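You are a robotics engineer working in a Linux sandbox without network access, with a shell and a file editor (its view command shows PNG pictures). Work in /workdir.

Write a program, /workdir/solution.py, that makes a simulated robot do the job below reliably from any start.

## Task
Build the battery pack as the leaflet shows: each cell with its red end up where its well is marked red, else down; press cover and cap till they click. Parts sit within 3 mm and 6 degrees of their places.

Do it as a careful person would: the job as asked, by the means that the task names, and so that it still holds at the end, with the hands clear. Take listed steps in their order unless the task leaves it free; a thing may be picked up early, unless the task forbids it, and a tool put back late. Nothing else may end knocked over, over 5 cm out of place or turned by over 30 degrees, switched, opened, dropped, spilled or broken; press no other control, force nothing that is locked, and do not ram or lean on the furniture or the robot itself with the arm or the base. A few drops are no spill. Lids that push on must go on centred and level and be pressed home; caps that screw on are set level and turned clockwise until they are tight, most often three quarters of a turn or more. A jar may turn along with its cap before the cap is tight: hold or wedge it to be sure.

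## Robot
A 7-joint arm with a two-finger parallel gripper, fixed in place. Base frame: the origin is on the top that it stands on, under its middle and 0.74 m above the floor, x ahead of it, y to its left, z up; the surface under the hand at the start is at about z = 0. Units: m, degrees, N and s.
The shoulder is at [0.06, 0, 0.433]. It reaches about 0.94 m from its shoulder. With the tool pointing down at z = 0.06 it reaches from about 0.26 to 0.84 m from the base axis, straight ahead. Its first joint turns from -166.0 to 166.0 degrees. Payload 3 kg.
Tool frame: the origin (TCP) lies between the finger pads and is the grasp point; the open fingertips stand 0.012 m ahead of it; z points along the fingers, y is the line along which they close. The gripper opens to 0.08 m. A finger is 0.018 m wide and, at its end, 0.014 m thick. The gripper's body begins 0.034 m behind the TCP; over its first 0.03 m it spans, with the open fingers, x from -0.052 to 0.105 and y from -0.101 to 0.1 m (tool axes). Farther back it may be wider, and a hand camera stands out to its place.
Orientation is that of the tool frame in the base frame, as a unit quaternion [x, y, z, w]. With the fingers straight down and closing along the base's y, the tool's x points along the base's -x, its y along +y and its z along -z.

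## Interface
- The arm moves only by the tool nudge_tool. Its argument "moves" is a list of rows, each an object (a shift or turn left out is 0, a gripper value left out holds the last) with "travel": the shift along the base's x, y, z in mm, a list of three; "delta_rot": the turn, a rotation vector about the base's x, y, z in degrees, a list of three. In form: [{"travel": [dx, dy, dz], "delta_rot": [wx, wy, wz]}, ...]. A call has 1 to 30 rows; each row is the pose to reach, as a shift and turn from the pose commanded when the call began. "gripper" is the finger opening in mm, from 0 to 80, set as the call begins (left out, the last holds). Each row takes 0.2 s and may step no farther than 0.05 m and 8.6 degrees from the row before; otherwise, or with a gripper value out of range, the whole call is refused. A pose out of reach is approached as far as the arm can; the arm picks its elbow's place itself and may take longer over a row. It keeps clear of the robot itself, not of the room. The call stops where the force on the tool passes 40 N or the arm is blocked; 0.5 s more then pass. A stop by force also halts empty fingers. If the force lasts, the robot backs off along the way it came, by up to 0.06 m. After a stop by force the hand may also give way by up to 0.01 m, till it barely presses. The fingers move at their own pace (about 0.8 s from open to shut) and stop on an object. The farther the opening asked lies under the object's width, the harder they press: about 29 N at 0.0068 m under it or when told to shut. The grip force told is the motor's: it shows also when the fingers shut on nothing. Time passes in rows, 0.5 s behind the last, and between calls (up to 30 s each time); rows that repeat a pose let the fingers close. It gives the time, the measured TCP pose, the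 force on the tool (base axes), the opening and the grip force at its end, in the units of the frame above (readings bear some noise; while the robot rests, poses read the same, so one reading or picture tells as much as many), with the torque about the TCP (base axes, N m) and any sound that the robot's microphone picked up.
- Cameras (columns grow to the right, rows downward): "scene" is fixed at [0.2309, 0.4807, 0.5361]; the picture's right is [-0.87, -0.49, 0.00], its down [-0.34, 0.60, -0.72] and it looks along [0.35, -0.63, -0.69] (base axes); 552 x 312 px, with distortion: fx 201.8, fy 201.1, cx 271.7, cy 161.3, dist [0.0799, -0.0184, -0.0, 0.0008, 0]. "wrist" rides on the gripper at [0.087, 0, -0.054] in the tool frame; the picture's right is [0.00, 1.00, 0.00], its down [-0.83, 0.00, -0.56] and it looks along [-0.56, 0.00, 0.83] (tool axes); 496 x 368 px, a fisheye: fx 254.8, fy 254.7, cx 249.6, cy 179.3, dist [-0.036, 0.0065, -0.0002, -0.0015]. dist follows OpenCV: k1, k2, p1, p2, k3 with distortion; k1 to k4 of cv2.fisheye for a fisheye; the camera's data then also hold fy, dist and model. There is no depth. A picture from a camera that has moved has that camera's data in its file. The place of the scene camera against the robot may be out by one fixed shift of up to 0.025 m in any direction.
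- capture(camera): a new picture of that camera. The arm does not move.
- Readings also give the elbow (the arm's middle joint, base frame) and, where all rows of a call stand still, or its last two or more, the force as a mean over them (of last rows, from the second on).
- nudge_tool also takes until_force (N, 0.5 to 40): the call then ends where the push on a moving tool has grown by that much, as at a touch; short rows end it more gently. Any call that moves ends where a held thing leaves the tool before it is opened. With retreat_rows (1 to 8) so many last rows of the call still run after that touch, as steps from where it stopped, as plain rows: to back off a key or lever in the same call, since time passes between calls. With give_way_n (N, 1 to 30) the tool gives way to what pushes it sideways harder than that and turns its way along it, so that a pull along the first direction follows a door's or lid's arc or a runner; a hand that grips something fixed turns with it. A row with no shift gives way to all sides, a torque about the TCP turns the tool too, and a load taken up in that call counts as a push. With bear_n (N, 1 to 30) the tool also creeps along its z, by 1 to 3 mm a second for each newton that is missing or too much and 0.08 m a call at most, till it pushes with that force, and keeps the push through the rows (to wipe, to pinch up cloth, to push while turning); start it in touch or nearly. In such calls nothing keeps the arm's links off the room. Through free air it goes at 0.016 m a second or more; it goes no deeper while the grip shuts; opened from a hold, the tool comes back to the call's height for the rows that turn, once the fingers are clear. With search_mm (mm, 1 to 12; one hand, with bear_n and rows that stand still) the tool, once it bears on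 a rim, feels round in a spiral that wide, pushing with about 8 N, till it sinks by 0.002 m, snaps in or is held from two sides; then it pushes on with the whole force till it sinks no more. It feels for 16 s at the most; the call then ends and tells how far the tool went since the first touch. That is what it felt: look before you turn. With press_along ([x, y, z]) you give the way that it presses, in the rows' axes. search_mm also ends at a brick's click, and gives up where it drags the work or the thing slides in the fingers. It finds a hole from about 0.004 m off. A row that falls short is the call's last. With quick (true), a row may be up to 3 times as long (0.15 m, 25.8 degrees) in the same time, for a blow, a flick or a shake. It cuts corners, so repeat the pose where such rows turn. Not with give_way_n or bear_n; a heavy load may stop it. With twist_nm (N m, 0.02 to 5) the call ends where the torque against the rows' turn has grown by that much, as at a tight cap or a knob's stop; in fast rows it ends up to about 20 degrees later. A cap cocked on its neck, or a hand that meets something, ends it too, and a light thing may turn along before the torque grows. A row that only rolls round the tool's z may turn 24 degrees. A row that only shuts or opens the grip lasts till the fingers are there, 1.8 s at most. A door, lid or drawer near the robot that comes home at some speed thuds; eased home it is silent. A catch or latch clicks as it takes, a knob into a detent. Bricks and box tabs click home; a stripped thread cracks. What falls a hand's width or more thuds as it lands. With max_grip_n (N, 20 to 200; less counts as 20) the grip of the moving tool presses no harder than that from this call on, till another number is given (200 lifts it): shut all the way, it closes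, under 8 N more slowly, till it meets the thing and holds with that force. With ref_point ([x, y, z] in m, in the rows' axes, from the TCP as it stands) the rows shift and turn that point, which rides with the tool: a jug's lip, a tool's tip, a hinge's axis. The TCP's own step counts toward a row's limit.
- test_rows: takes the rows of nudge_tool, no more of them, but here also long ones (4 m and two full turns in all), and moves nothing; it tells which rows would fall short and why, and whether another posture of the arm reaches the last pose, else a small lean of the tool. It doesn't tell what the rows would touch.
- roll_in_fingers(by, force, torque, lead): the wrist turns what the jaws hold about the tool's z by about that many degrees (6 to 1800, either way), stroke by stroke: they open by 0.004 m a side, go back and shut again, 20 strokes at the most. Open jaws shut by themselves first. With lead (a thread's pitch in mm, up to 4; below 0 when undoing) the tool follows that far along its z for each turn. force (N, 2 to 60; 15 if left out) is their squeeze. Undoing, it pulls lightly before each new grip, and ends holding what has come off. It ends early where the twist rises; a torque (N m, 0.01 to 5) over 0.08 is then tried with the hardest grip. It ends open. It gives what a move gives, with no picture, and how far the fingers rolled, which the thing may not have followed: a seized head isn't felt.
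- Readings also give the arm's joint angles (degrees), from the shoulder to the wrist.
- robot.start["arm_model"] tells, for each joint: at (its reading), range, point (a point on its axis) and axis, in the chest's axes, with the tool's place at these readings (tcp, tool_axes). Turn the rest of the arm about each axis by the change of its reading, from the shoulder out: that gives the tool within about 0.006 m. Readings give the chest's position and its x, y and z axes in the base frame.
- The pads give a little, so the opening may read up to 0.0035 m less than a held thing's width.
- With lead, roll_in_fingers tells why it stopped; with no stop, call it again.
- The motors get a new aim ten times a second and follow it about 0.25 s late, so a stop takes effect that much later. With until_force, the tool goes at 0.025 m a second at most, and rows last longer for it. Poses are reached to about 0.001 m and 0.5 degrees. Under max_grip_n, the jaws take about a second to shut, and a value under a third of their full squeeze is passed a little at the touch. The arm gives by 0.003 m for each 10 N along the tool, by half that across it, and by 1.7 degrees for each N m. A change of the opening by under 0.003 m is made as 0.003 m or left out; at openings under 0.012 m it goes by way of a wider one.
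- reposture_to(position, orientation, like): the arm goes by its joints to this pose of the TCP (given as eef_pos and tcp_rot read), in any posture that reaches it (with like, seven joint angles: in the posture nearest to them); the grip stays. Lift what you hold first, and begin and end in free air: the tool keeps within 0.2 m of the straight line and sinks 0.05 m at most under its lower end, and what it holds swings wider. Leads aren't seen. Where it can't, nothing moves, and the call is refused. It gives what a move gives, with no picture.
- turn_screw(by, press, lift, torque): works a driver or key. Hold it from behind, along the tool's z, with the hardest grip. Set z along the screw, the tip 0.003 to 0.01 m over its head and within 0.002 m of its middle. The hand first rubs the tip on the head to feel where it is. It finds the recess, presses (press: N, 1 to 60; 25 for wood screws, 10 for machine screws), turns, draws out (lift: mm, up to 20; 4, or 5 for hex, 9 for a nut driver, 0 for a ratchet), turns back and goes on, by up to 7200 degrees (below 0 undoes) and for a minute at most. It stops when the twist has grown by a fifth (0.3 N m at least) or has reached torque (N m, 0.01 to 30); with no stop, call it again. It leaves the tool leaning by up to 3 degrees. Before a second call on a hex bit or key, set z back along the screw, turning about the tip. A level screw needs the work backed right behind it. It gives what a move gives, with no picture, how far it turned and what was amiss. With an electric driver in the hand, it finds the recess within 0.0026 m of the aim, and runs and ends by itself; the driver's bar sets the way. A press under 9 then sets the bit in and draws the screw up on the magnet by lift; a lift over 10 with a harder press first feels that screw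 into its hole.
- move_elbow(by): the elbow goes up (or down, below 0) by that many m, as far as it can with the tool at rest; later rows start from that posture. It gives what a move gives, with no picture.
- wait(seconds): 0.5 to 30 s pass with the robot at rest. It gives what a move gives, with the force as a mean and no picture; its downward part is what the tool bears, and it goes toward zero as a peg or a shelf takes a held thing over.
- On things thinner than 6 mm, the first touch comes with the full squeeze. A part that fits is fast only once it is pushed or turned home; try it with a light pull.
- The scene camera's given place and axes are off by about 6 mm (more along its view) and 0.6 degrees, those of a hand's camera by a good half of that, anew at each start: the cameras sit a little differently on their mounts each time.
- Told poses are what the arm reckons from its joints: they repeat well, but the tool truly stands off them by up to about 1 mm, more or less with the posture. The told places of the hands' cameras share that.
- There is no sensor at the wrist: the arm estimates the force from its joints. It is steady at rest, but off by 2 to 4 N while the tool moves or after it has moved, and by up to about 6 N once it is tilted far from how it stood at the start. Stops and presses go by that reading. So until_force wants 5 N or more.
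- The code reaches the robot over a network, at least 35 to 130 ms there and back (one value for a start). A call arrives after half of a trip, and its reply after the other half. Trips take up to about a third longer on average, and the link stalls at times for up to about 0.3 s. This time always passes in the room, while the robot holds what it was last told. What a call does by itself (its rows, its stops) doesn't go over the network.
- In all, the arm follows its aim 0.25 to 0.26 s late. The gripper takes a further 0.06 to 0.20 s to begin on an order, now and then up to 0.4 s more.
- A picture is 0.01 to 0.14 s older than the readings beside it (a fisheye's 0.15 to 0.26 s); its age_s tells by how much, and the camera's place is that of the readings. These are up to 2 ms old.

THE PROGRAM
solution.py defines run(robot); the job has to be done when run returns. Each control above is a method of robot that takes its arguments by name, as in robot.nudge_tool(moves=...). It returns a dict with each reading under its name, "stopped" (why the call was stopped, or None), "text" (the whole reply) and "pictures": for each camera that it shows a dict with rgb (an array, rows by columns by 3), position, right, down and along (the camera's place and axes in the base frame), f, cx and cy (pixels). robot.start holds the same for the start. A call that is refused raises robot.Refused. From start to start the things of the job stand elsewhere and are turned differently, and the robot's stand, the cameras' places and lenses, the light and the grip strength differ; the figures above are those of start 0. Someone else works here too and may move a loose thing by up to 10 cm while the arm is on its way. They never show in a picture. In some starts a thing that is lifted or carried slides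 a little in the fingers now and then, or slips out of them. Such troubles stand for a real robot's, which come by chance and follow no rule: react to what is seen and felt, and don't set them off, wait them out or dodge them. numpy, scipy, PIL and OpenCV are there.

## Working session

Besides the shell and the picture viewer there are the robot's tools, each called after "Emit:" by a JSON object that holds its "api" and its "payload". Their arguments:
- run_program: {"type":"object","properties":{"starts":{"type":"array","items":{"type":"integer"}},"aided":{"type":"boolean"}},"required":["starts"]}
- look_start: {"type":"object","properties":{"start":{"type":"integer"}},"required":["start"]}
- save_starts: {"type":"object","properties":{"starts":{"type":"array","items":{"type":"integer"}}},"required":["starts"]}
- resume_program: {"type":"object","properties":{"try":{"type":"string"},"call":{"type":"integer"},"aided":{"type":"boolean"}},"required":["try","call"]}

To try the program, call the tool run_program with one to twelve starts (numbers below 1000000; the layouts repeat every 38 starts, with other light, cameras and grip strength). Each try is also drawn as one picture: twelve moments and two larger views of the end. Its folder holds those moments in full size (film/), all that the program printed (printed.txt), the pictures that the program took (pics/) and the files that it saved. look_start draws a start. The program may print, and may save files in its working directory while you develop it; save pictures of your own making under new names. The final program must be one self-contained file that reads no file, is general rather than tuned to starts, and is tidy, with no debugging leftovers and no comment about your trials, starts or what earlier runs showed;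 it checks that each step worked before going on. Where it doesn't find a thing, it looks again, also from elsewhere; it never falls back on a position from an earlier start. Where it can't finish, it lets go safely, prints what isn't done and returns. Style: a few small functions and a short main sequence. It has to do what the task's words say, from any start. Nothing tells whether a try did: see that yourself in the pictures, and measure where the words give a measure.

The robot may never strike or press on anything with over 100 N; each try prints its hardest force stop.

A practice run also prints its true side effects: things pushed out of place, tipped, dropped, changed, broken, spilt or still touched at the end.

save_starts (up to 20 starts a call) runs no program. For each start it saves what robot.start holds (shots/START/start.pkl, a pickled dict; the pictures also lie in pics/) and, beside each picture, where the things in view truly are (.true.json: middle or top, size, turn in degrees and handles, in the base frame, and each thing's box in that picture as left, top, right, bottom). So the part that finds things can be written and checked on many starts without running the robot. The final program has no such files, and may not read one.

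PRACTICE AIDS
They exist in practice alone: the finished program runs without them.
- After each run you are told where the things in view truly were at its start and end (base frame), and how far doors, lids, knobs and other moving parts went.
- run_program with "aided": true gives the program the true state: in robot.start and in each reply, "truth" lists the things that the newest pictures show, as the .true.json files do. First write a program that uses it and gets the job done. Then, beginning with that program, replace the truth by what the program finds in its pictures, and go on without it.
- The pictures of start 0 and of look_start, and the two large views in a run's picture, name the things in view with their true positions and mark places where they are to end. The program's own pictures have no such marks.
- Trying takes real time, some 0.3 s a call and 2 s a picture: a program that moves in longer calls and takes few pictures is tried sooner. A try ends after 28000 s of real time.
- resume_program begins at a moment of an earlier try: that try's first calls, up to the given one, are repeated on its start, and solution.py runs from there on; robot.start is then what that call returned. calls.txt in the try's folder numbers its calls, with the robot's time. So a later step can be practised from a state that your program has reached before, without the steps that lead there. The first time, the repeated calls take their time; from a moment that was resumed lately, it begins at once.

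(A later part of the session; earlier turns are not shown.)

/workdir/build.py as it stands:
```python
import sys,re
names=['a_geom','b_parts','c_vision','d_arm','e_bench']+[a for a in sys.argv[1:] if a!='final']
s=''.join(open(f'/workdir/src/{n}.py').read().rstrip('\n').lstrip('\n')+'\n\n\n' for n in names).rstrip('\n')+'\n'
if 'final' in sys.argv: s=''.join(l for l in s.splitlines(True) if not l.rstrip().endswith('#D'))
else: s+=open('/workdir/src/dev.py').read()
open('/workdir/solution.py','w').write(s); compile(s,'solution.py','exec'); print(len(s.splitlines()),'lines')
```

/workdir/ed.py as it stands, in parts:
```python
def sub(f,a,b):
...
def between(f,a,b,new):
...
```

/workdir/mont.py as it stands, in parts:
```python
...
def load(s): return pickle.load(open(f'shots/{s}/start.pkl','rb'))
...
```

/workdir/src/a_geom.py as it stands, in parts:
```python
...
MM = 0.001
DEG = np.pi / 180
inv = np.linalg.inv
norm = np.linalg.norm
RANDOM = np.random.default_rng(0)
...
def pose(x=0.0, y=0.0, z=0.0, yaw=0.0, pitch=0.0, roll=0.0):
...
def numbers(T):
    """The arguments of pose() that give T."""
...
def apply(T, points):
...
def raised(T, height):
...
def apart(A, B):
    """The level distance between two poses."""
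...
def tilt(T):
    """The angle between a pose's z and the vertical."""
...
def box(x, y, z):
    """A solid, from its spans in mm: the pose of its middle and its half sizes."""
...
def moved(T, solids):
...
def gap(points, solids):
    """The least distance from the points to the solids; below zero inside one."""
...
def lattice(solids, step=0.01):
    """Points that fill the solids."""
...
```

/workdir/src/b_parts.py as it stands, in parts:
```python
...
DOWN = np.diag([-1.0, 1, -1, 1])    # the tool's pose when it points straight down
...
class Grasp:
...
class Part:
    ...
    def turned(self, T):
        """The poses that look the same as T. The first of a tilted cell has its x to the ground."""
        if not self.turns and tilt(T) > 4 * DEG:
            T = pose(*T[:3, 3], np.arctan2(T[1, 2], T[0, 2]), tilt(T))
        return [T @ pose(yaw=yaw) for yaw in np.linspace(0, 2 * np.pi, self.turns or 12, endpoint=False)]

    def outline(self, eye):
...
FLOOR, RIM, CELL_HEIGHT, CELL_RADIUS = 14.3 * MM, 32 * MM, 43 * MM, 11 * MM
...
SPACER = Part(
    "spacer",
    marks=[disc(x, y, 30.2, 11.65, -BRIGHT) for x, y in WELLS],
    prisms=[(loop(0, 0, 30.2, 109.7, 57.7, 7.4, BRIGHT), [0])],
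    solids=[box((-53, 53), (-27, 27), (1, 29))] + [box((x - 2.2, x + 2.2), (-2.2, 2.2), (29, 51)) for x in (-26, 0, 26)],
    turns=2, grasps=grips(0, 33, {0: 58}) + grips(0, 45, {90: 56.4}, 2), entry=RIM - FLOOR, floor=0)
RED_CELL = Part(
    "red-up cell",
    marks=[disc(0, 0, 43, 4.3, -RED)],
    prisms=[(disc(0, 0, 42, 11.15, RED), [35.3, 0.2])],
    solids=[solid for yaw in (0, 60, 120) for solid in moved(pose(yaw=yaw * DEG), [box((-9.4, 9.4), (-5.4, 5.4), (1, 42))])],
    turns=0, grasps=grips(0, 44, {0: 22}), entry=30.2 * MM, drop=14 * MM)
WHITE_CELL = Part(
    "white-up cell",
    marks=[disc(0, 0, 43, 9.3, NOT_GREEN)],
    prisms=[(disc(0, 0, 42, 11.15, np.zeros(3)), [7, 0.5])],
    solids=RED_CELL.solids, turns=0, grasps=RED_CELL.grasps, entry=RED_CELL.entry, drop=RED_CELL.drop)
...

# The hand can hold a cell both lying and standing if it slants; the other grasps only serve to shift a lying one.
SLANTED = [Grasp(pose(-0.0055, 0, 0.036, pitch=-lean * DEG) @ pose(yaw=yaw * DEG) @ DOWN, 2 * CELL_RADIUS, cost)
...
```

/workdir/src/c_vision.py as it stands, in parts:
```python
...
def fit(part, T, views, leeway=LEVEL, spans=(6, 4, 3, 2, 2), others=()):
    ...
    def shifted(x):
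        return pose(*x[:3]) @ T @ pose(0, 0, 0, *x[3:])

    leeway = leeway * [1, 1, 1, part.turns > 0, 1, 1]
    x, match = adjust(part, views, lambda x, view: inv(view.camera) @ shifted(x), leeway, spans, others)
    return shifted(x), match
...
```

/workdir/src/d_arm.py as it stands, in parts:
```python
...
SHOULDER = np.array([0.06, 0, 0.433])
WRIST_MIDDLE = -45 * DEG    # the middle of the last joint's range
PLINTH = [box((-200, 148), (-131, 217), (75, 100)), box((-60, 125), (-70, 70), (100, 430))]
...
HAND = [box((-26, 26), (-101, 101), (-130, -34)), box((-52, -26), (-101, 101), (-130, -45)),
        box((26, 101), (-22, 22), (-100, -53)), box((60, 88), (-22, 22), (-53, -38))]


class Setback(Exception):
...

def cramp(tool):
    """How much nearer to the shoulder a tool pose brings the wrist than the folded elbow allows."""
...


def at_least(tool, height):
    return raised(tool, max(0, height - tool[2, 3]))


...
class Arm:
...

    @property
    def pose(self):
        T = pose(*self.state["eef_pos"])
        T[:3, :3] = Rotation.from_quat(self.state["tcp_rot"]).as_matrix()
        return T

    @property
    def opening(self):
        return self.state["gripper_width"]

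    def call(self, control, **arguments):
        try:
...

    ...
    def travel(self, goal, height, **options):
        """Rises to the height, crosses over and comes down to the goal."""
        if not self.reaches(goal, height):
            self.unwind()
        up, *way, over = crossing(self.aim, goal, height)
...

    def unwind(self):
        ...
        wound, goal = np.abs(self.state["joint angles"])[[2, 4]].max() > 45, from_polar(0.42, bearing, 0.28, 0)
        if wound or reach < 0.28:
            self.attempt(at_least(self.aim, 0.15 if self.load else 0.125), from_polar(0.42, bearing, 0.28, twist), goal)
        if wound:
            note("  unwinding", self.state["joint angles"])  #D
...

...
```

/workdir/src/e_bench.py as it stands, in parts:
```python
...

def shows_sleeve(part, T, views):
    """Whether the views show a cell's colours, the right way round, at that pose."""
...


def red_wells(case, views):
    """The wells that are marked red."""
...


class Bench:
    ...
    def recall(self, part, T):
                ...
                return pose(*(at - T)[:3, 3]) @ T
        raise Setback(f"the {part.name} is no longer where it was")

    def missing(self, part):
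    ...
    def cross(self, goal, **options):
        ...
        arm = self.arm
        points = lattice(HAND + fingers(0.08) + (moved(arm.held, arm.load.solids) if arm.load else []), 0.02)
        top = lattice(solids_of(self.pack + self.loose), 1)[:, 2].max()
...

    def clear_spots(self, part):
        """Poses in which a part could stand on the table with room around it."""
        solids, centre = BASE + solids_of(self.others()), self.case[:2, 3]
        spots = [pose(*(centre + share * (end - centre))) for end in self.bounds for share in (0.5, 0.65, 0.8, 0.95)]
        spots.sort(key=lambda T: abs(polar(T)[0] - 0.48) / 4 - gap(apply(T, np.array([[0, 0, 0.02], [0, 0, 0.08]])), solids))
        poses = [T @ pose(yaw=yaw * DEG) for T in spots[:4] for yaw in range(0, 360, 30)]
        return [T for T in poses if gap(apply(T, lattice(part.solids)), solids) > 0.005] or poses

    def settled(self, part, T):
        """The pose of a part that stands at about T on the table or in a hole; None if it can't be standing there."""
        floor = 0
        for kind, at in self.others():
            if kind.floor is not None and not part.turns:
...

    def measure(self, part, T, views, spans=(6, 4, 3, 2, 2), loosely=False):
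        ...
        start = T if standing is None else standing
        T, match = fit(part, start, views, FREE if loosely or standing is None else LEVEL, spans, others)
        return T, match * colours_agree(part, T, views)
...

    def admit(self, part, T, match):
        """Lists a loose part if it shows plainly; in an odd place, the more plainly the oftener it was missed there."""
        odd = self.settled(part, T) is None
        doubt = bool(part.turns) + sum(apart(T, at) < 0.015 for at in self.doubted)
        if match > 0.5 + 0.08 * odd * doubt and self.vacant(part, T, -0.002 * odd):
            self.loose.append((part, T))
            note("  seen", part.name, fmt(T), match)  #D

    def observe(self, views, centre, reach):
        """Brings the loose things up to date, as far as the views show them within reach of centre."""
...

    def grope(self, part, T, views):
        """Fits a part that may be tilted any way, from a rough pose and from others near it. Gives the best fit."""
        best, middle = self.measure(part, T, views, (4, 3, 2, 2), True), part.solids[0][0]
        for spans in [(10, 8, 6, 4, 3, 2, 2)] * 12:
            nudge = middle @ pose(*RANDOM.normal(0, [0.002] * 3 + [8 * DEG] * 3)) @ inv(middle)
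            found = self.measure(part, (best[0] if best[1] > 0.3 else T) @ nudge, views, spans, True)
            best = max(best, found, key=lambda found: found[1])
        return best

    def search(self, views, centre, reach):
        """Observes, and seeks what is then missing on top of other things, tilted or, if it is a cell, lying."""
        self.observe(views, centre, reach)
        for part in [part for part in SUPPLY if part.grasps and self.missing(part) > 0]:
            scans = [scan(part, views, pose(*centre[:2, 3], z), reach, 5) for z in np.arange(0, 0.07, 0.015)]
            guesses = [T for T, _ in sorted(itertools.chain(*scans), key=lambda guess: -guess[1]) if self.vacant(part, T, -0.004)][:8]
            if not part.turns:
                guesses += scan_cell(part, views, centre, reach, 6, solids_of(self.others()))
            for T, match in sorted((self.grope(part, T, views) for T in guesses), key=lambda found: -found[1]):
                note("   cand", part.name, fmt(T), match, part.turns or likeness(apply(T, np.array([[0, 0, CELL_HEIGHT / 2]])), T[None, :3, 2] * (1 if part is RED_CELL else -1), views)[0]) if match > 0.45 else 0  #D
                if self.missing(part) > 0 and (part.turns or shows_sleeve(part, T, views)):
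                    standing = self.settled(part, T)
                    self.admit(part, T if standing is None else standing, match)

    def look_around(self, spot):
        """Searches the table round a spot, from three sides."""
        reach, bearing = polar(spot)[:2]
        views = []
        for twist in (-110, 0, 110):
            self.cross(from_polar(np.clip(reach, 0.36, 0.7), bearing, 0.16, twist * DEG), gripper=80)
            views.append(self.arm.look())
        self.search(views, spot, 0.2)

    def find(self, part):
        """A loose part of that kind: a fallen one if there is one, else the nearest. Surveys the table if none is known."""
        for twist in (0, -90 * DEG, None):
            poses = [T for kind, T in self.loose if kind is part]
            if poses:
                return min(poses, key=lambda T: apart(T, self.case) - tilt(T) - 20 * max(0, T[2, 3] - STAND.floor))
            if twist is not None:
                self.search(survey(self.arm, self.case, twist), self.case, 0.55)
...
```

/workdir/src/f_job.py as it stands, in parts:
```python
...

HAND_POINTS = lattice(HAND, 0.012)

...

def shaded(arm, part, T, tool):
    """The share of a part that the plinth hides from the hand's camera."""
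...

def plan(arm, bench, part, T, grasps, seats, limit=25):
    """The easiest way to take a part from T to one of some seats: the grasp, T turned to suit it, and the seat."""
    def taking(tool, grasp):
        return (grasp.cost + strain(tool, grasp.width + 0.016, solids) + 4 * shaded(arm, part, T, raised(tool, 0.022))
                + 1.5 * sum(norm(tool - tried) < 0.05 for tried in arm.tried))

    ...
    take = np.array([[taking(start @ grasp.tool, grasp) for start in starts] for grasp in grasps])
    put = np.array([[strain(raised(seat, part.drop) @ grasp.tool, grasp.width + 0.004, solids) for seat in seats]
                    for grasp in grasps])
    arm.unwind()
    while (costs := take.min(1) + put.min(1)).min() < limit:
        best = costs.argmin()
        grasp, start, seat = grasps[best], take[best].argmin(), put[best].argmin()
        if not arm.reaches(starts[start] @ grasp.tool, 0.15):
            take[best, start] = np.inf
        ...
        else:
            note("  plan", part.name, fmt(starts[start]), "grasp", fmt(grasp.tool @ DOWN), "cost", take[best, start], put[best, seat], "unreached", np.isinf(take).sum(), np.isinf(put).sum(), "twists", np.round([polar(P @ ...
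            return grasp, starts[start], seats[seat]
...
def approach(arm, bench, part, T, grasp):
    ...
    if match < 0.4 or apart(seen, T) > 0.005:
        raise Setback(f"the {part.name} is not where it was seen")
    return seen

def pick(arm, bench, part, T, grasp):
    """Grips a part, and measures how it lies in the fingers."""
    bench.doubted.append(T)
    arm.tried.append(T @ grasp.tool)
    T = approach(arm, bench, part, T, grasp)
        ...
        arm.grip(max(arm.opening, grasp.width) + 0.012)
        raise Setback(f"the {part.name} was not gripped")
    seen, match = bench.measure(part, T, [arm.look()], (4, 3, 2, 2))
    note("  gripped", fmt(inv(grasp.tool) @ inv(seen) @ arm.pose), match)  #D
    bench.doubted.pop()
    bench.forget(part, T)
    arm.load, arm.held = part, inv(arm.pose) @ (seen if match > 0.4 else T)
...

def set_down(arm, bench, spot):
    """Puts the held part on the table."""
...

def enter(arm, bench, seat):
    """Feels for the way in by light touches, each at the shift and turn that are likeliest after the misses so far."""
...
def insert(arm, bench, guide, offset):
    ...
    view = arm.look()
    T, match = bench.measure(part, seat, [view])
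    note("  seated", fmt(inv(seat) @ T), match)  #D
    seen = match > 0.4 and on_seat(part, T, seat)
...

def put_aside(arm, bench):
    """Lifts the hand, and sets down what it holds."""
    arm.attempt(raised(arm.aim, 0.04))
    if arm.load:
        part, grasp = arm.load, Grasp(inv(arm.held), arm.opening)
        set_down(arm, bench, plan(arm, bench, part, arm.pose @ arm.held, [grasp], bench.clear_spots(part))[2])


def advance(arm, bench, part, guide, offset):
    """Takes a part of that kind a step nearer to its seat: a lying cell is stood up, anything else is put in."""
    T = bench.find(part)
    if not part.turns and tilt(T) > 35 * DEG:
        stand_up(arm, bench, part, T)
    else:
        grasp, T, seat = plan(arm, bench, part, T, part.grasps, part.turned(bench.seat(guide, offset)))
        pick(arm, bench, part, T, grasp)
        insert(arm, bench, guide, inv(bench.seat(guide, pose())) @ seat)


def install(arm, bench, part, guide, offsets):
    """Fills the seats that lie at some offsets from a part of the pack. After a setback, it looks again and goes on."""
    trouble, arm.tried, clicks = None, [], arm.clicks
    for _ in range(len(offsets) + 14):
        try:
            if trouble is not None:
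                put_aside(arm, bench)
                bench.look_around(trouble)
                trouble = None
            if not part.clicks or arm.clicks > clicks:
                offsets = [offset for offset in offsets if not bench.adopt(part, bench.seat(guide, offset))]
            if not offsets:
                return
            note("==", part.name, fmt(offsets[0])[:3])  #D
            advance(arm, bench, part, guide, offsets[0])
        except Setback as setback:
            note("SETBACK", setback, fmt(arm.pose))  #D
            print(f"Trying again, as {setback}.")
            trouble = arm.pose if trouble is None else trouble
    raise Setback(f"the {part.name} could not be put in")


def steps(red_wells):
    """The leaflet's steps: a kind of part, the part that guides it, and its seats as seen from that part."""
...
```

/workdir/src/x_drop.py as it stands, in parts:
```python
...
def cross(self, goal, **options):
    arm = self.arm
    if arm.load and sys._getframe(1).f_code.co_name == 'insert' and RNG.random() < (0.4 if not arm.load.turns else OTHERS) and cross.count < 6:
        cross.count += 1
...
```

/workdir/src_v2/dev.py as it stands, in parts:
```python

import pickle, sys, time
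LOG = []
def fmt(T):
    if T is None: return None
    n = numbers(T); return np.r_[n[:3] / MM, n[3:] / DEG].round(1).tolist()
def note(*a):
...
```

```bash
cd /workdir && cp -r src src_v3 && cat ed.py && cat > p1.py <<'EOF'
from ed import *
# parts
between('b_parts', "# The hand can hold a cell both lying", None, '''FLIPPED = pose(z=CELL_HEIGHT, roll=np.pi)
LAID = pose(-CELL_HEIGHT / 2, 0, CELL_RADIUS, pitch=90 * DEG)


def side_grip(z, lean, yaw, width=22, cost=0):
    """A grasp of a cell from its side, at a height (mm) and a lean from its axis (degrees)."""
    return Grasp(pose(-5 * MM, 0, z * MM, pitch=-lean * DEG) @ pose(yaw=yaw * DEG) @ DOWN, width * MM, cost)


# A slanted hand can hold a cell both lying and standing; the other grasps serve to lay it down or to shift it.
SLANTED = [side_grip(36, 40, 0), side_grip(36, 60, 180, cost=2)]
TUMBLING = (SLANTED + [Grasp(FLIPPED @ grasp.tool, grasp.width, grasp.cost) for grasp in SLANTED + RED_CELL.grasps[:1]]
            + [side_grip(21.5, lean, yaw) for lean in (70, 90, 110) for yaw in (0, 180)]
            + [side_grip(21.5, 90, yaw, 43) for yaw in (90, 270)])
''') if False else None
s=open('src/b_parts.py').read()
s=s[:s.index("# The hand can hold a cell both lying")]+'''FLIPPED = pose(z=CELL_HEIGHT, roll=np.pi)
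LAID = pose(-CELL_HEIGHT / 2, 0, CELL_RADIUS, pitch=90 * DEG)


def side_grip(z, lean, yaw, width=22, cost=0):
    """A grasp of a cell from its side, at a height (mm) and a lean from its axis (degrees)."""
    return Grasp(pose(-5.5 * MM, 0, z * MM, pitch=-lean * DEG) @ pose(yaw=yaw * DEG) @ DOWN, width * MM, cost)


# A slanted hand can hold a cell both lying and standing; the other grasps serve to lay it down or to shift it.
SLANTED = [side_grip(36, 40, 0), side_grip(36, 60, 180, cost=2)]
TUMBLING = (SLANTED + [Grasp(FLIPPED @ grasp.tool, grasp.width, grasp.cost) for grasp in SLANTED + RED_CELL.grasps[:1]]
            + [side_grip(21.5, lean, yaw) for lean in (70, 90, 110) for yaw in (0, 180)]
            + [side_grip(21.5, 90, yaw, 43) for yaw in (90, 270)])
'''
open('src/b_parts.py','w').write(s)
sub('b_parts','''        if not self.turns and tilt(T) > 4 * DEG:
            T = pose(*T[:3, 3], np.arctan2(T[1, 2], T[0, 2]), tilt(T))
        return [T @ pose(yaw=yaw) for yaw in np.linspace(0, 2 * np.pi, self.turns or 12, endpoint=False)]
''','''        count = self.turns or 12
        if not self.turns and tilt(T) > 4 * DEG:
            T, count = pose(*T[:3, 3], np.arctan2(T[1, 2], T[0, 2]), tilt(T)), 24
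        return [T @ pose(yaw=yaw) for yaw in np.linspace(0, 2 * np.pi, count, endpoint=False)]
''')
# vision
sub('c_vision','''        return pose(*x[:3]) @ T @ pose(0, 0, 0, *x[3:])

    leeway = leeway * [1, 1, 1, part.turns > 0, 1, 1]
''','''        return pose(*(T[:3, 3] + x[:3]), *x[3:]) @ pose(*-T[:3, 3]) @ T

    leeway = leeway * [1, 1, 1, 1 if part.turns else np.sin(tilt(T)), 1, 1]
''')
# arm
sub('d_arm','''(-53, -38))]
''','''(-53, -38))]
WRIST = [box((-60, 60), (-60, 60), (-280, -130))]
''')
between('d_arm','def cramp(tool):','def at_least','''def slack(tool):
    """How far a tool pose is from the limits of the elbow's folding (m) and of the wrist's bending back (radians)."""
    shoulder = apply(inv(tool), SHOULDER)
    across, along = norm(shoulder[:2]) - 0.088, -shoulder[2] - 0.207
    span = np.hypot(across, along)
    forearm = np.arccos(min(1, (FOREARM ** 2 + span ** 2 - UPPER_ARM ** 2) / (2 * FOREARM * span)))
    return span - 0.213, np.arctan2(across, along) - forearm + 21 * DEG


''')
sub('d_arm','''WRIST_MIDDLE = ''','''UPPER_ARM, FOREARM = 0.327, 0.393
WRIST_MIDDLE = ''')
sub('d_arm','''    def call(self, control''','''    @property
    def front(self):
        """The fingers and what they hold, as solids in the tool's frame."""
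        return fingers(self.opening) + (moved(self.held, self.load.solids) if self.load else [])

    @property
    def cornered(self):
        """Whether the fingers or what they hold would brush the plinth on their way up."""
        return gap(lattice(moved(self.aim, self.front)), BASE) < 0.012

    def call(self, control''')
sub('d_arm','''        if not self.reaches(goal, height):
            self.unwind()''','''        if self.cornered or not self.reaches(goal, height):
            self.unwind()''')
sub('d_arm','''        if wound or reach < 0.28:
            self.attempt(at_least(self.aim, 0.15 if self.load else 0.125), from_polar(0.42, bearing, 0.28, twist), goal)
''','''        if wound or reach < 0.28 or self.cornered:
            self.attempt(raised(self.aim, 0.02) if self.cornered else at_least(self.aim, 0.15 if self.load else 0.125))
            self.attempt(from_polar(0.42, bearing, 0.28, twist), goal)
''')
# bench
between('e_bench','def shows_sleeve','def red_wells','''def sleeve(part, T, views):
    """How plainly the views show a cell's colours, the right way round, at that pose; 1 is just enough."""
    middle, axis = apply(T, np.array([[0, 0, CELL_HEIGHT / 2]])), T[None, :3, 2] * (1 if part is RED_CELL else -1)
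    (right,), (wrong,) = likeness(middle, axis, views), likeness(middle, -axis, views)
    return right * (right > wrong) / (1.2 + 1.2 * sum(view.shows(middle)[0] for view in views))


''')
sub('e_bench','''        raise Setback(f"the {part.name} is no longer where it was")
''','''        raise self.lose(part, T)

    def lose(self, part, T):
        """Notes that a part is not at T after all, and gives the setback."""
        self.forget(part, T)
        self.doubted.append(T)
        return Setback(f"the {part.name} is not where it was seen")
''')
sub('e_bench','''lattice(HAND + fingers(0.08) + (moved(arm.held, arm.load.solids) if arm.load else []), 0.02)''','''lattice(WRIST + HAND + fingers(0.08) + arm.front, 0.02)''')
sub('e_bench','''FREE if loosely or standing is None else LEVEL''','''FREE if loosely else LEVEL''')
between('e_bench','    def admit(','    def observe','''    def admit(self, part, T, match):
        """Lists a loose part if it shows plainly and has room there."""
        odd = self.settled(part, T) is None
        if match > 0.5 - 0.1 * odd and self.vacant(part, T, -0.002 * odd):
            self.loose.append((part, T))
            note("  seen", part.name, fmt(T), match)  #D

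''')
between('e_bench','    def grope(','    def look_around','''    def grope(self, part, T, views):
        """Fits a part that may be tilted any way, from a rough pose and from others near it.

        Gives the best pose, its match, and how convincing it is (1 is just enough): less so where it was missed."""
        (best, match), middle = self.measure(part, T, views, (4, 3, 2, 2), True), part.solids[0][0]
        for _ in range(12):
            nudge = middle @ pose(*RANDOM.normal(0, [0.002] * 3 + [8 * DEG] * 3)) @ inv(middle)
            found = self.measure(part, (best if match > 0.3 else T) @ nudge, views, (10, 8, 6, 4, 3, 2, 2), True)
            best, match = max((best, match), found, key=lambda found: found[1])
        misses, standing = sum(apart(best, at) < 0.015 for at in self.doubted), self.settled(part, best)
        merit = match / 0.58 if part.turns else sleeve(part, best, views) * (match > 0.5)
        return best if standing is None else standing, match, merit / (1 + 0.15 * misses)

    def search(self, views, centre, reach):
        """Observes, and seeks what is then missing on top of other things, tilted or, if it is a cell, lying."""
        self.observe(views, centre, reach)
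        for part in [part for part in SUPPLY if part.grasps and self.missing(part) > 0]:
            scans = [scan(part, views, pose(*centre[:2, 3], z), reach, 5) for z in np.arange(0, 0.07, 0.015)]
            guesses = [T for T, _ in sorted(itertools.chain(*scans), key=lambda guess: -guess[1])]
            guesses = [T for T in guesses if self.vacant(part, T, -0.004)][:8]
            if not part.turns:
                guesses += scan_cell(part, views, centre, reach, 6, solids_of(self.others()))
            finds = [self.grope(part, T, views) for T in guesses]
            for T, match, merit in sorted(finds, key=lambda find: -find[1] * find[2]):
                note("   cand", part.name, fmt(T), match, merit) if merit > 0.7 else 0  #D
                if merit > 1 and self.missing(part) > 0:
                    self.admit(part, T, match)
        self.relabel()

    def relabel(self):
        """Takes a cell too many of one kind, while one of the other kind is missing, for that one on its head."""
        for part, other in itertools.permutations((RED_CELL, WHITE_CELL)):
            if self.missing(part) > 0 > self.missing(other):
                T = max((T for kind, T in self.loose if kind is other), key=lambda T: abs(T[2, 3] - STAND.floor))
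                self.forget(other, T)
                self.loose.append((part, T @ FLIPPED))
                note("  relabelled", part.name, fmt(T))  #D

''')
# job
between('f_job','HAND_POINTS =','def shaded','''HAND_POINTS = np.r_[lattice(HAND, 0.012), lattice(WRIST, 0.04)]


def strain(tool, opening, solids):
    """How much a tool pose is to be avoided: for want of room, for its lean, or for nearing the joints' limits."""
    solids = [(middle, half) for middle, half in solids if apart(middle, tool) < 0.16 + 0.2 * tilt(tool @ DOWN) + norm(half)]
    body, tips = (gap(apply(tool, points), solids) for points in (HAND_POINTS, lattice(fingers(opening), 0.004)))
    twist, elbow, wrist = polar(tool)[3], slack(at_least(raised(tool, 0.05), 0.13))[0], slack(tool)[1]
    return (4 * max(0, 1 - body / 0.012) ** 2 + 4 * max(0, 1 - tips / 0.0025) ** 2
            + tilt(tool @ DOWN) / (20 * DEG) + 0.2 * abs(twist) + (twist / (140 * DEG)) ** 16
            + min(0, elbow / 0.018) ** 2 + max(0, 2.5 - wrist / (5 * DEG)) ** 2)


''')
sub('f_job','def plan(arm, bench, part, T, grasps, seats, limit=25):','def plan(arm, bench, part, T, grasps, seats):')
sub('f_job','''    put = np.array([[strain(raised(seat, part.drop) @ grasp.tool, grasp.width + 0.004, solids) for seat in seats]
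                    for grasp in grasps])
    arm.unwind()
    while (costs := take.min(1) + put.min(1)).min() < limit:
        best = costs.argmin()
        grasp, start, seat = grasps[best], take[best].argmin(), put[best].argmin()
''','''    put = np.array([[strain(seat @ grasp.tool, grasp.width + 0.004, solids) for seat in seats] for grasp in grasps])
    detour = np.array([tilt(seat) / (10 * DEG) for seat in seats])
    arm.unwind()
    while (take.min(1) + put.min(1)).min() < 25:
        best = (take.min(1) + (put + detour).min(1)).argmin()
        grasp, start, seat = grasps[best], take[best].argmin(), (put + detour)[best].argmin()
''')
sub('f_job','''        raise Setback(f"the {part.name} is not where it was seen")
''','''        raise bench.lose(part, T)
''')
sub('f_job','''    bench.doubted.append(T)
    arm.tried''','''    arm.tried''')
sub('f_job','''        raise Setback(f"the {part.name} was not gripped")
''','''        raise bench.lose(part, T)
''')
sub('f_job','''    bench.doubted.pop()
''','')
between('f_job','def set_down','def enter','''def resting_places(bench, part):
    """Poses in which a part could be put on the table; a cell also on its head, or lying handy to be stood up."""
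    spots, solids = bench.clear_spots(part), BASE + solids_of(bench.others())
    if part.turns:
        return spots
    lying = sorted((spot @ LAID for spot in spots), key=lambda T: strain(T @ SLANTED[0].tool, 0.04, solids))
    return spots + lying[:8] + [spot @ FLIPPED for spot in spots[:12]]


def set_down(arm, bench, spot):
    """Puts the held part on the table."""
    bench.cross(spot @ inv(arm.held))
    check_hold(arm, bench)
    arm.move(raised(spot @ inv(arm.held), 0.008), until_force=10)
    arm.attempt(raised(arm.aim, -0.02), until_force=6)
    part = arm.load
    arm.release()
    bench.loose.append((part, spot))
    bench.observe([arm.look()], spot, 0.1)


''')
sub('f_job','''    T, match = bench.measure(part, seat, [view])
''','''    T, match = bench.measure(part, seat, [view], loosely=part.turns > 0)
''')
between('f_job','def put_aside','def steps','''def put_aside(arm, bench):
    """Lifts the hand, and sets down what it holds: on a clear spot or, if it can't get to one, right below."""
    arm.attempt(raised(arm.aim, 0.04))
    if arm.load:
        solids = [TABLE] + BASE + solids_of(bench.others())
        with contextlib.suppress(Setback):
            set_down(arm, bench, min(resting_places(bench, arm.load), key=lambda spot:
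                                     strain(spot @ inv(arm.held), arm.opening, solids) + tilt(spot) / (10 * DEG)))
    if arm.load:
        arm.attempt(raised(arm.aim, -arm.aim[2, 3]), until_force=6)
        arm.release()


def advance(arm, bench, part, guide, offset):
    """Takes a part of that kind a step nearer to its seat: a cell that fell over is righted, all else is put in."""
    T = bench.find(part)
    if not part.turns and tilt(T) > 35 * DEG:
        grasp, T, spot = plan(arm, bench, part, T, TUMBLING, resting_places(bench, part))
        pick(arm, bench, part, T, grasp)
        set_down(arm, bench, spot)
    else:
        over = pose(z=part.drop)
        grasp, T, seat = plan(arm, bench, part, T, part.grasps, part.turned(bench.seat(guide, over @ offset)))
        pick(arm, bench, part, T, grasp)
        insert(arm, bench, guide, inv(bench.seat(guide, over)) @ seat)


def install(arm, bench, part, guide, offsets):
    """Fills the seats that lie at some offsets from a part of the pack. After a setback, it looks again and goes on."""
    trouble, arm.tried, clicks, patience = None, [], arm.clicks, 8
    for _ in range(50):
        try:
            if trouble is not None:
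                put_aside(arm, bench)
                bench.look_around(trouble)
                trouble = None
            if not part.clicks or arm.clicks > clicks:
                offsets = [offset for offset in offsets if not bench.adopt(part, bench.seat(guide, offset))]
            if not offsets:
                return
            note("==", part.name, fmt(offsets[0])[:3])  #D
            advance(arm, bench, part, guide, offsets[0])
            patience = 8
        except Setback as setback:
            note("SETBACK", setback, fmt(arm.pose))  #D
            if not patience:
                raise
            print(f"Trying again, as {setback}.")
            trouble, patience = arm.pose if trouble is None else trouble, patience - 1
    raise Setback(f"the {part.name} could not be put in")


''')
EOF
python p1.py && python build.py f_job
```

```text
def sub(f,a,b):
    f='/workdir/src/'+f+'.py'; s=open(f).read(); assert s.count(a)==1,(f,s.count(a),a); open(f,'w').write(s.replace(a,b))
def between(f,a,b,new):
    f='/workdir/src/'+f+'.py'; s=open(f).read(); i=s.index(a); j=s.index(b,i) if b else len(s); open(f,'w').write(s[:i]+new+s[j:])
1211 lines
```

```bash
cd /workdir && cat > p2.py <<'EOF'
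from ed import *
sub('f_job','''    while (take.min(1) + put.min(1)).min() < 25:
        best = (take.min(1) + (put + detour).min(1)).argmin()
        grasp, start, seat = grasps[best], take[best].argmin(), (put + detour)[best].argmin()
''','''    while (costs := take.min(1)[:, None] + put).min() < 25:
        best, seat = np.unravel_index(np.where(costs < 25, costs + detour, np.inf).argmin(), costs.shape)
        grasp, start = grasps[best], take[best].argmin()
''')
EOF
python p2.py; cat > t33.py <<'EOF'
from t22 import *
import warnings; warnings.simplefilter('ignore')
def P(*n): return pose(*np.array(n[:3])*MM,*np.array(n[3:])*DEG)
for n in ([498.2, 23.8, 65.7, 153.3, 28.9, -180.0],[350.9, -131.1, 102.0, -93.0, 28.3, -179.5],[114.7, -443.5, 18.2, 162.5, 29.5, -180.0]):
    print(slack(P(*n))[1]/DEG)
for run,part,T in (('027_start8',RED_CELL,P(169.1, 710.9, 10.8, -166.3, 89.1, 0)),('027_start20',WHITE_CELL,P(424.1, 335.8, 43.1, 94.3, -1.2, -179.3)),
                   ('027_start7',RED_CELL,P(347.1, -95.0, 10.6, -85.4, 89.6, -0.0)),('027_start7',RED_CELL,P(529.1, 7.3, 11.0, 153.3, 88.8, 0.0)),('027_start3',WHITE_CELL,P(150.9, -454.6, 10.6, 162.5, 89.8, 0.0))):
    V,b=full(run); b.loose=[(k,t) for k,t in b.loose if k is not SPACER]+[(part,T)]
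    arm=FakeArm(V[-1]); t=time.time()
    for k in range(4):
        try: g,T1,spot=plan(arm,b,part,T,TUMBLING,resting_places(b,part))
        except Setback as e: print(e); break
        print('   ->',fmt(spot),'%.1f s'%(time.time()-t))
        b.forget(part,T); T=spot; b.loose.append((part,T))
        if tilt(T)<.1: break
EOF
python t33.py
```

```text
0.19712093384233792
50.92256375214759
25.153538697823873
  plan red-up cell [169.1, 710.9, 10.8, 105.3, 60.0, -88.2] grasp [-5.5, 0.0, 21.5, -90.0, 0.0, 90.0] cost 15.95 0.23 unreached 0 0 twists [25. 59.]
   -> [-4.8, 354.0, 11.0, 180.0, 90.0, 0.0] 13.5 s
  plan red-up cell [-4.8, 354.0, 11.0, 180.0, 90.0, 0.0] grasp [-5.5, 0.0, 36.0, 0.0, -40.0, 0.0] cost 4.69 2.28 unreached 0 0 twists [-29.  11.]
   -> [426.3, 551.5, 0.0, 90.0, 0.0, 0.0] 27.1 s
  plan white-up cell [424.1, 335.8, 43.1, 79.6, -1.0, -179.0] grasp [0.0, -0.0, -1.0, 0.0, 0.0, 180.0] cost 0.62 0.01 unreached 0 0 twists [8. 3.]
   -> [352.9, 96.8, 43.0, 60.0, 0.0, 180.0] 14.2 s
  plan white-up cell [352.9, 96.8, 43.0, 60.0, 0.0, 180.0] grasp [0.0, -0.0, -1.0, 0.0, 0.0, 180.0] cost 0.01 0.01 unreached 0 0 twists [3. 2.]
   -> [534.4, 148.5, 43.0, 60.0, 0.0, 180.0] 26.4 s
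  plan white-up cell [534.4, 148.5, 43.0, 60.0, 0.0, 180.0] grasp [0.0, -0.0, -1.0, 0.0, 0.0, 180.0] cost 0.01 0.01 unreached 0 0 twists [2. 3.]
   -> [352.9, 96.8, 43.0, 60.0, 0.0, 180.0] 40.6 s
  plan white-up cell [352.9, 96.8, 43.0, 60.0, 0.0, 180.0] grasp [0.0, -0.0, -1.0, 0.0, 0.0, 180.0] cost 0.01 0.01 unreached 0 0 twists [3. 2.]
   -> [534.4, 148.5, 43.0, 60.0, 0.0, 180.0] 52.8 s
  plan red-up cell [347.1, -95.0, 10.6, -85.4, 89.6, 0.0] grasp [-5.5, 0.0, 36.0, 180.0, 60.0, -0.0] cost 8.69 3.14 unreached 0 0 twists [-74. -40.]
   -> [551.2, 34.2, 0.0, -90.0, 0.0, 0.0] 13.9 s
  plan red-up cell [529.1, 7.3, 11.0, 153.3, 88.8, 0.0] grasp [-5.5, 0.0, 21.5, -90.0, 0.0, 90.0] cost 0.12 0.17 unreached 0 0 twists [-16.  49.]
   -> [551.2, 12.7, 11.0, 90.0, 90.0, 0.0] 13.5 s
  plan red-up cell [551.2, 12.7, 11.0, 90.0, 90.0, 0.0] grasp [-5.5, 0.0, 36.0, 0.0, -40.0, 0.0] cost 3.72 2.52 unreached 0 0 twists [-39. -78.]
   -> [347.3, 150.4, 0.0, 150.0, 0.0, 0.0] 27.3 s
  plan white-up cell [150.9, -454.6, 10.6, 162.5, 89.8, -0.0] grasp [-5.5, 0.0, 21.5, 90.0, 0.0, -90.0] cost 2.56 0.10 unreached 0 0 twists [ 71. -29.]
   -> [266.9, -191.3, 11.0, -60.0, 90.0, 0.0] 14.9 s
  plan white-up cell [266.9, -191.3, 11.0, -60.0, 90.0, 0.0] grasp [-5.5, 0.0, 21.5, 90.0, 0.0, -90.0] cost 0.10 0.38 unreached 0 0 twists [-29. -11.]
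   -> [97.2, -410.5, 11.0, -120.0, 90.0, 0.0] 30.3 s
  plan white-up cell [97.2, -410.5, 11.0, -120.0, 90.0, 0.0] grasp [-5.5, 0.0, 21.5, 0.0, -90.0, 0.0] cost 0.27 0.21 unreached 0 0 twists [ 79. -59.]
   -> [266.9, -228.5, 11.0, 60.0, 90.0, 0.0] 46.1 s
  plan white-up cell [266.9, -228.5, 11.0, 60.0, 90.0, 0.0] grasp [-5.5, 0.0, 36.0, 0.0, -40.0, 0.0] cost 3.67 2.28 unreached 0 0 twists [-56. -10.]
   -> [106.4, -465.5, 0.0, -30.0, 0.0, 0.0] 62.4 s
```

```bash
cd /workdir && cat > p3.py <<'EOF'
from ed import *
between('f_job','def strain','def shaded','''def strain(tool, opening, solids):
    """How much a tool pose is to be avoided: for want of room, for its lean, or for nearing the joints' limits."""
    lean, (_, bearing, _, twist, _, _) = tilt(tool @ DOWN), polar(tool)
    if lean > 65 * DEG:
        return np.inf
    solids = [(middle, half) for middle, half in solids if apart(middle, tool) < 0.16 + 0.2 * lean + norm(half)]
    body, tips = (gap(apply(tool, points), solids) for points in (HAND_POINTS, lattice(fingers(opening), 0.004)))
    elbow = slack(at_least(raised(tool, 0.05), 0.13))[0]
    wrist = slack(tool)[1] - max(0, tool[:2, 2] @ [np.cos(bearing), np.sin(bearing)])
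    return (4 * max(0, 1 - body / 0.012) ** 2 + 4 * max(0, 1 - tips / 0.0025) ** 2 + lean / (20 * DEG)
            + 0.2 * abs(twist) + (twist / (140 * DEG)) ** 16 + min(0, elbow / 0.018) ** 2 + max(0, 2.5 - wrist / (5 * DEG)) ** 2)


''')
between('f_job','    def taking(','    arm.unwind()','''    def taking(at, grasp):
        tool = at @ grasp.tool
        return (grasp.cost + strain(tool, grasp.width + 0.016, solids) + 4 * shaded(arm, part, at, raised(tool, 0.022))
                + 1.5 * sum(norm(tool - tried) < 0.05 for tried in arm.tried))

    def righting(seat):
        """What it will still take to stand a cell up that is put down like that."""
        if tilt(seat) < 45 * DEG:
            return 0
        return 6 + min(24, *(taking(seat, grasp) for grasp in SLANTED))

    solids, starts = [TABLE] + BASE + solids_of(bench.others(part, T)), part.turned(T)
    take = np.array([[taking(start, grasp) for start in starts] for grasp in grasps])
    put = np.array([[strain(seat @ grasp.tool, grasp.width + 0.004, solids) for seat in seats] for grasp in grasps])
    detour = np.array([righting(seat) for seat in seats])
''')
between('f_job','def resting_places','def set_down','')
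sub('f_job','resting_places(bench, arm.load)','bench.clear_spots(arm.load)')
sub('f_job','resting_places(bench, part)','bench.clear_spots(part)')
between('e_bench','    def clear_spots','    def settled','''    def clear_spots(self, part):
        """Poses in which a part could stand on the table with room around it; a cell also lie, or stand on its head."""
        def room(spot):
            return gap(apply(spot, np.array([[0, 0, 0.02], [0, 0, 0.08]])), solids) - abs(polar(spot)[0] - 0.48) / 4

        solids, centre = BASE + solids_of(self.others()), self.case[:2, 3]
        spots = [pose(*(centre + share * (end - centre))) for end in self.bounds for share in (0.5, 0.65, 0.8, 0.95)]
        poses = [T @ pose(yaw=yaw * DEG) for T in sorted(spots, key=room)[-4:] for yaw in range(0, 360, 30)]
        poses = [T for T in poses if gap(apply(T, lattice(part.solids)), solids) > 0.005] or poses
        return poses if part.turns else poses + [T @ LAID for T in poses] + [T @ FLIPPED for T in poses[-12:]]

''')
EOF
python p3.py; sed -i 's/resting_places(b,part)/b.clear_spots(part)/' t33.py; python t33.py
```

```text
0.19712093384233792
50.92256375214759
25.153538697823873
  plan red-up cell [169.1, 710.9, 10.8, 107.1, 75.0, -86.5] grasp [-5.5, 0.0, 21.5, 90.0, 0.0, -90.0] cost 18.36 0.18 unreached 208 696 twists [-156.  -23.]
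   -> [-74.7, 306.6, 11.0, 90.0, 90.0, 0.0] 8.0 s
  plan red-up cell [-74.7, 306.6, 11.0, 90.0, 90.0, 0.0] grasp [-5.5, 0.0, 36.0, 0.0, -40.0, 0.0] cost 3.71 2.35 unreached 208 696 twists [ 66. -32.]
   -> [-26.3, 354.0, 0.0, 180.0, 0.0, 0.0] 17.0 s
  plan white-up cell [424.1, 335.8, 43.1, 79.6, -1.0, -179.0] grasp [0.0, -0.0, -1.0, 0.0, 0.0, 180.0] cost 0.62 0.01 unreached 240 696 twists [8. 3.]
   -> [352.9, 96.8, 43.0, 60.0, 0.0, 180.0] 8.9 s
  plan white-up cell [352.9, 96.8, 43.0, 60.0, 0.0, 180.0] grasp [0.0, -0.0, -1.0, 0.0, 0.0, 180.0] cost 0.01 0.01 unreached 240 552 twists [3. 2.]
   -> [534.4, 148.5, 43.0, 60.0, 0.0, 180.0] 15.8 s
  plan white-up cell [534.4, 148.5, 43.0, 105.0, 0.0, 180.0] grasp [-5.5, -0.0, 7.0, 0.0, 40.0, 180.0] cost 2.39 10.56 unreached 240 696 twists [-43. -24.]
   -> [352.9, 118.3, 11.0, -90.0, 90.0, 0.0] 24.7 s
  plan white-up cell [352.9, 118.3, 11.0, -90.0, 90.0, 0.0] grasp [-5.5, 0.0, 21.5, 180.0, 90.0, 0.0] cost 0.09 1.87 unreached 208 552 twists [-27. -24.]
   -> [505.7, 193.4, 11.0, -90.0, 90.0, 0.0] 31.9 s
  plan red-up cell [347.1, -95.0, 10.6, -85.4, 89.6, 0.0] grasp [-5.5, 0.0, 36.0, 180.0, 60.0, -0.0] cost 8.69 3.14 unreached 208 696 twists [-74. -40.]
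   -> [551.2, 34.2, 0.0, -90.0, 0.0, 0.0] 8.2 s
  plan red-up cell [529.1, 7.3, 11.0, 153.3, 88.8, 0.0] grasp [-5.5, 0.0, 21.5, -90.0, 0.0, 90.0] cost 0.12 0.07 unreached 210 696 twists [-16.  19.]
   -> [561.9, 15.6, 11.0, 120.0, 90.0, 0.0] 7.7 s
  plan red-up cell [561.9, 15.6, 11.0, 120.0, 90.0, 0.0] grasp [-5.5, 0.0, 36.0, 0.0, -40.0, 0.0] cost 3.72 2.52 unreached 208 696 twists [-69. -78.]
   -> [347.3, 150.4, 0.0, 150.0, 0.0, 0.0] 15.7 s
  plan white-up cell [150.9, -454.6, 10.6, 162.5, 89.8, -0.0] grasp [-5.5, 0.0, 21.5, -90.0, 0.0, 90.0] cost 2.70 0.14 unreached 208 696 twists [-109.   31.]
   -> [266.9, -228.5, 11.0, 60.0, 90.0, 0.0] 9.0 s
  plan white-up cell [266.9, -228.5, 11.0, 60.0, 90.0, 0.0] grasp [-5.5, 0.0, 36.0, 0.0, -40.0, 0.0] cost 3.67 3.17 unreached 208 696 twists [-56. -42.]
   -> [86.4, -429.1, 0.0, 0.0, 0.0, 0.0] 19.2 s
```

```bash
cd /workdir && cat > p4.py <<'EOF'
from ed import *
sub('f_job','''        if tilt(seat) < 45 * DEG:
            return 0
        return 6 + min(24, *(taking(seat, grasp) for grasp in SLANTED))
''','''        if 45 * DEG < tilt(seat) < 135 * DEG:
            return 6 + min(11, *(taking(seat, grasp) for grasp in SLANTED))
        return 30 * tilt(seat) / np.pi
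''')
sub('f_job','"unreached", np.isinf(take).sum(), np.isinf(put).sum()','"unreached", np.isinf(take).sum() - ninf[0], np.isinf(put).sum() - ninf[1]')
sub('f_job','''    arm.unwind()
    while''','''    ninf = np.isinf(take).sum(), np.isinf(put).sum()  #D
    arm.unwind()
    while''')
sub('dev','import pickle, sys, time','import pickle, sys, time, warnings')
sub('dev','''    n = numbers(T); return''','''    with warnings.catch_warnings():
        warnings.simplefilter('ignore'); n = numbers(T)
    return''')
sub('x_drop','cross.count < 6','cross.count < 3')
EOF
python p4.py; python t33.py | sed -n 8,18p; python build.py f_job x_drop
```

```text
  plan white-up cell [424.1, 335.8, 43.1, 79.6, -1.0, -179.0] grasp [0.0, -0.0, -1.0, 0.0, 0.0, 180.0] cost 0.62 0.01 unreached 0 0 twists [8. 3.]
   -> [352.9, 96.8, 43.0, 60.0, 0.0, 180.0] 8.5 s
  plan white-up cell [352.9, 96.8, 43.0, 165.0, 0.0, -180.0] grasp [-5.5, -0.0, 7.0, -180.0, -60.0, -180.0] cost 5.27 2.72 unreached 0 0 twists [ 78. -26.]
   -> [505.7, 150.4, 11.0, 90.0, 90.0, 0.0] 15.1 s
  plan white-up cell [505.7, 150.4, 11.0, 90.0, 90.0, 0.0] grasp [-5.5, 0.0, 21.5, 90.0, 0.0, -90.0] cost 2.44 0.01 unreached 0 0 twists [-114.    3.]
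   -> [334.2, 107.5, 11.0, -30.0, 90.0, 0.0] 24.3 s
  plan white-up cell [334.2, 107.5, 11.0, -30.0, 90.0, 0.0] grasp [-5.5, 0.0, 36.0, 0.0, -40.0, 0.0] cost 3.80 2.33 unreached 0 0 twists [ 91. -25.]
   -> [505.7, 171.9, 0.0, 90.0, 0.0, 0.0] 31.4 s
  plan red-up cell [347.1, -95.0, 10.6, -85.4, 89.6, 0.0] grasp [-5.5, 0.0, 36.0, 180.0, 60.0, -0.0] cost 8.69 3.14 unreached 0 0 twists [-74. -40.]
   -> [551.2, 34.2, 0.0, -90.0, 0.0, 0.0] 8.0 s
  plan red-up cell [529.1, 7.3, 11.0, 153.3, 88.8, 0.0] grasp [-5.5, 0.0, 21.5, -90.0, 0.0, 90.0] cost 0.12 0.07 unreached 0 0 twists [-16.  19.]
1239 lines
```

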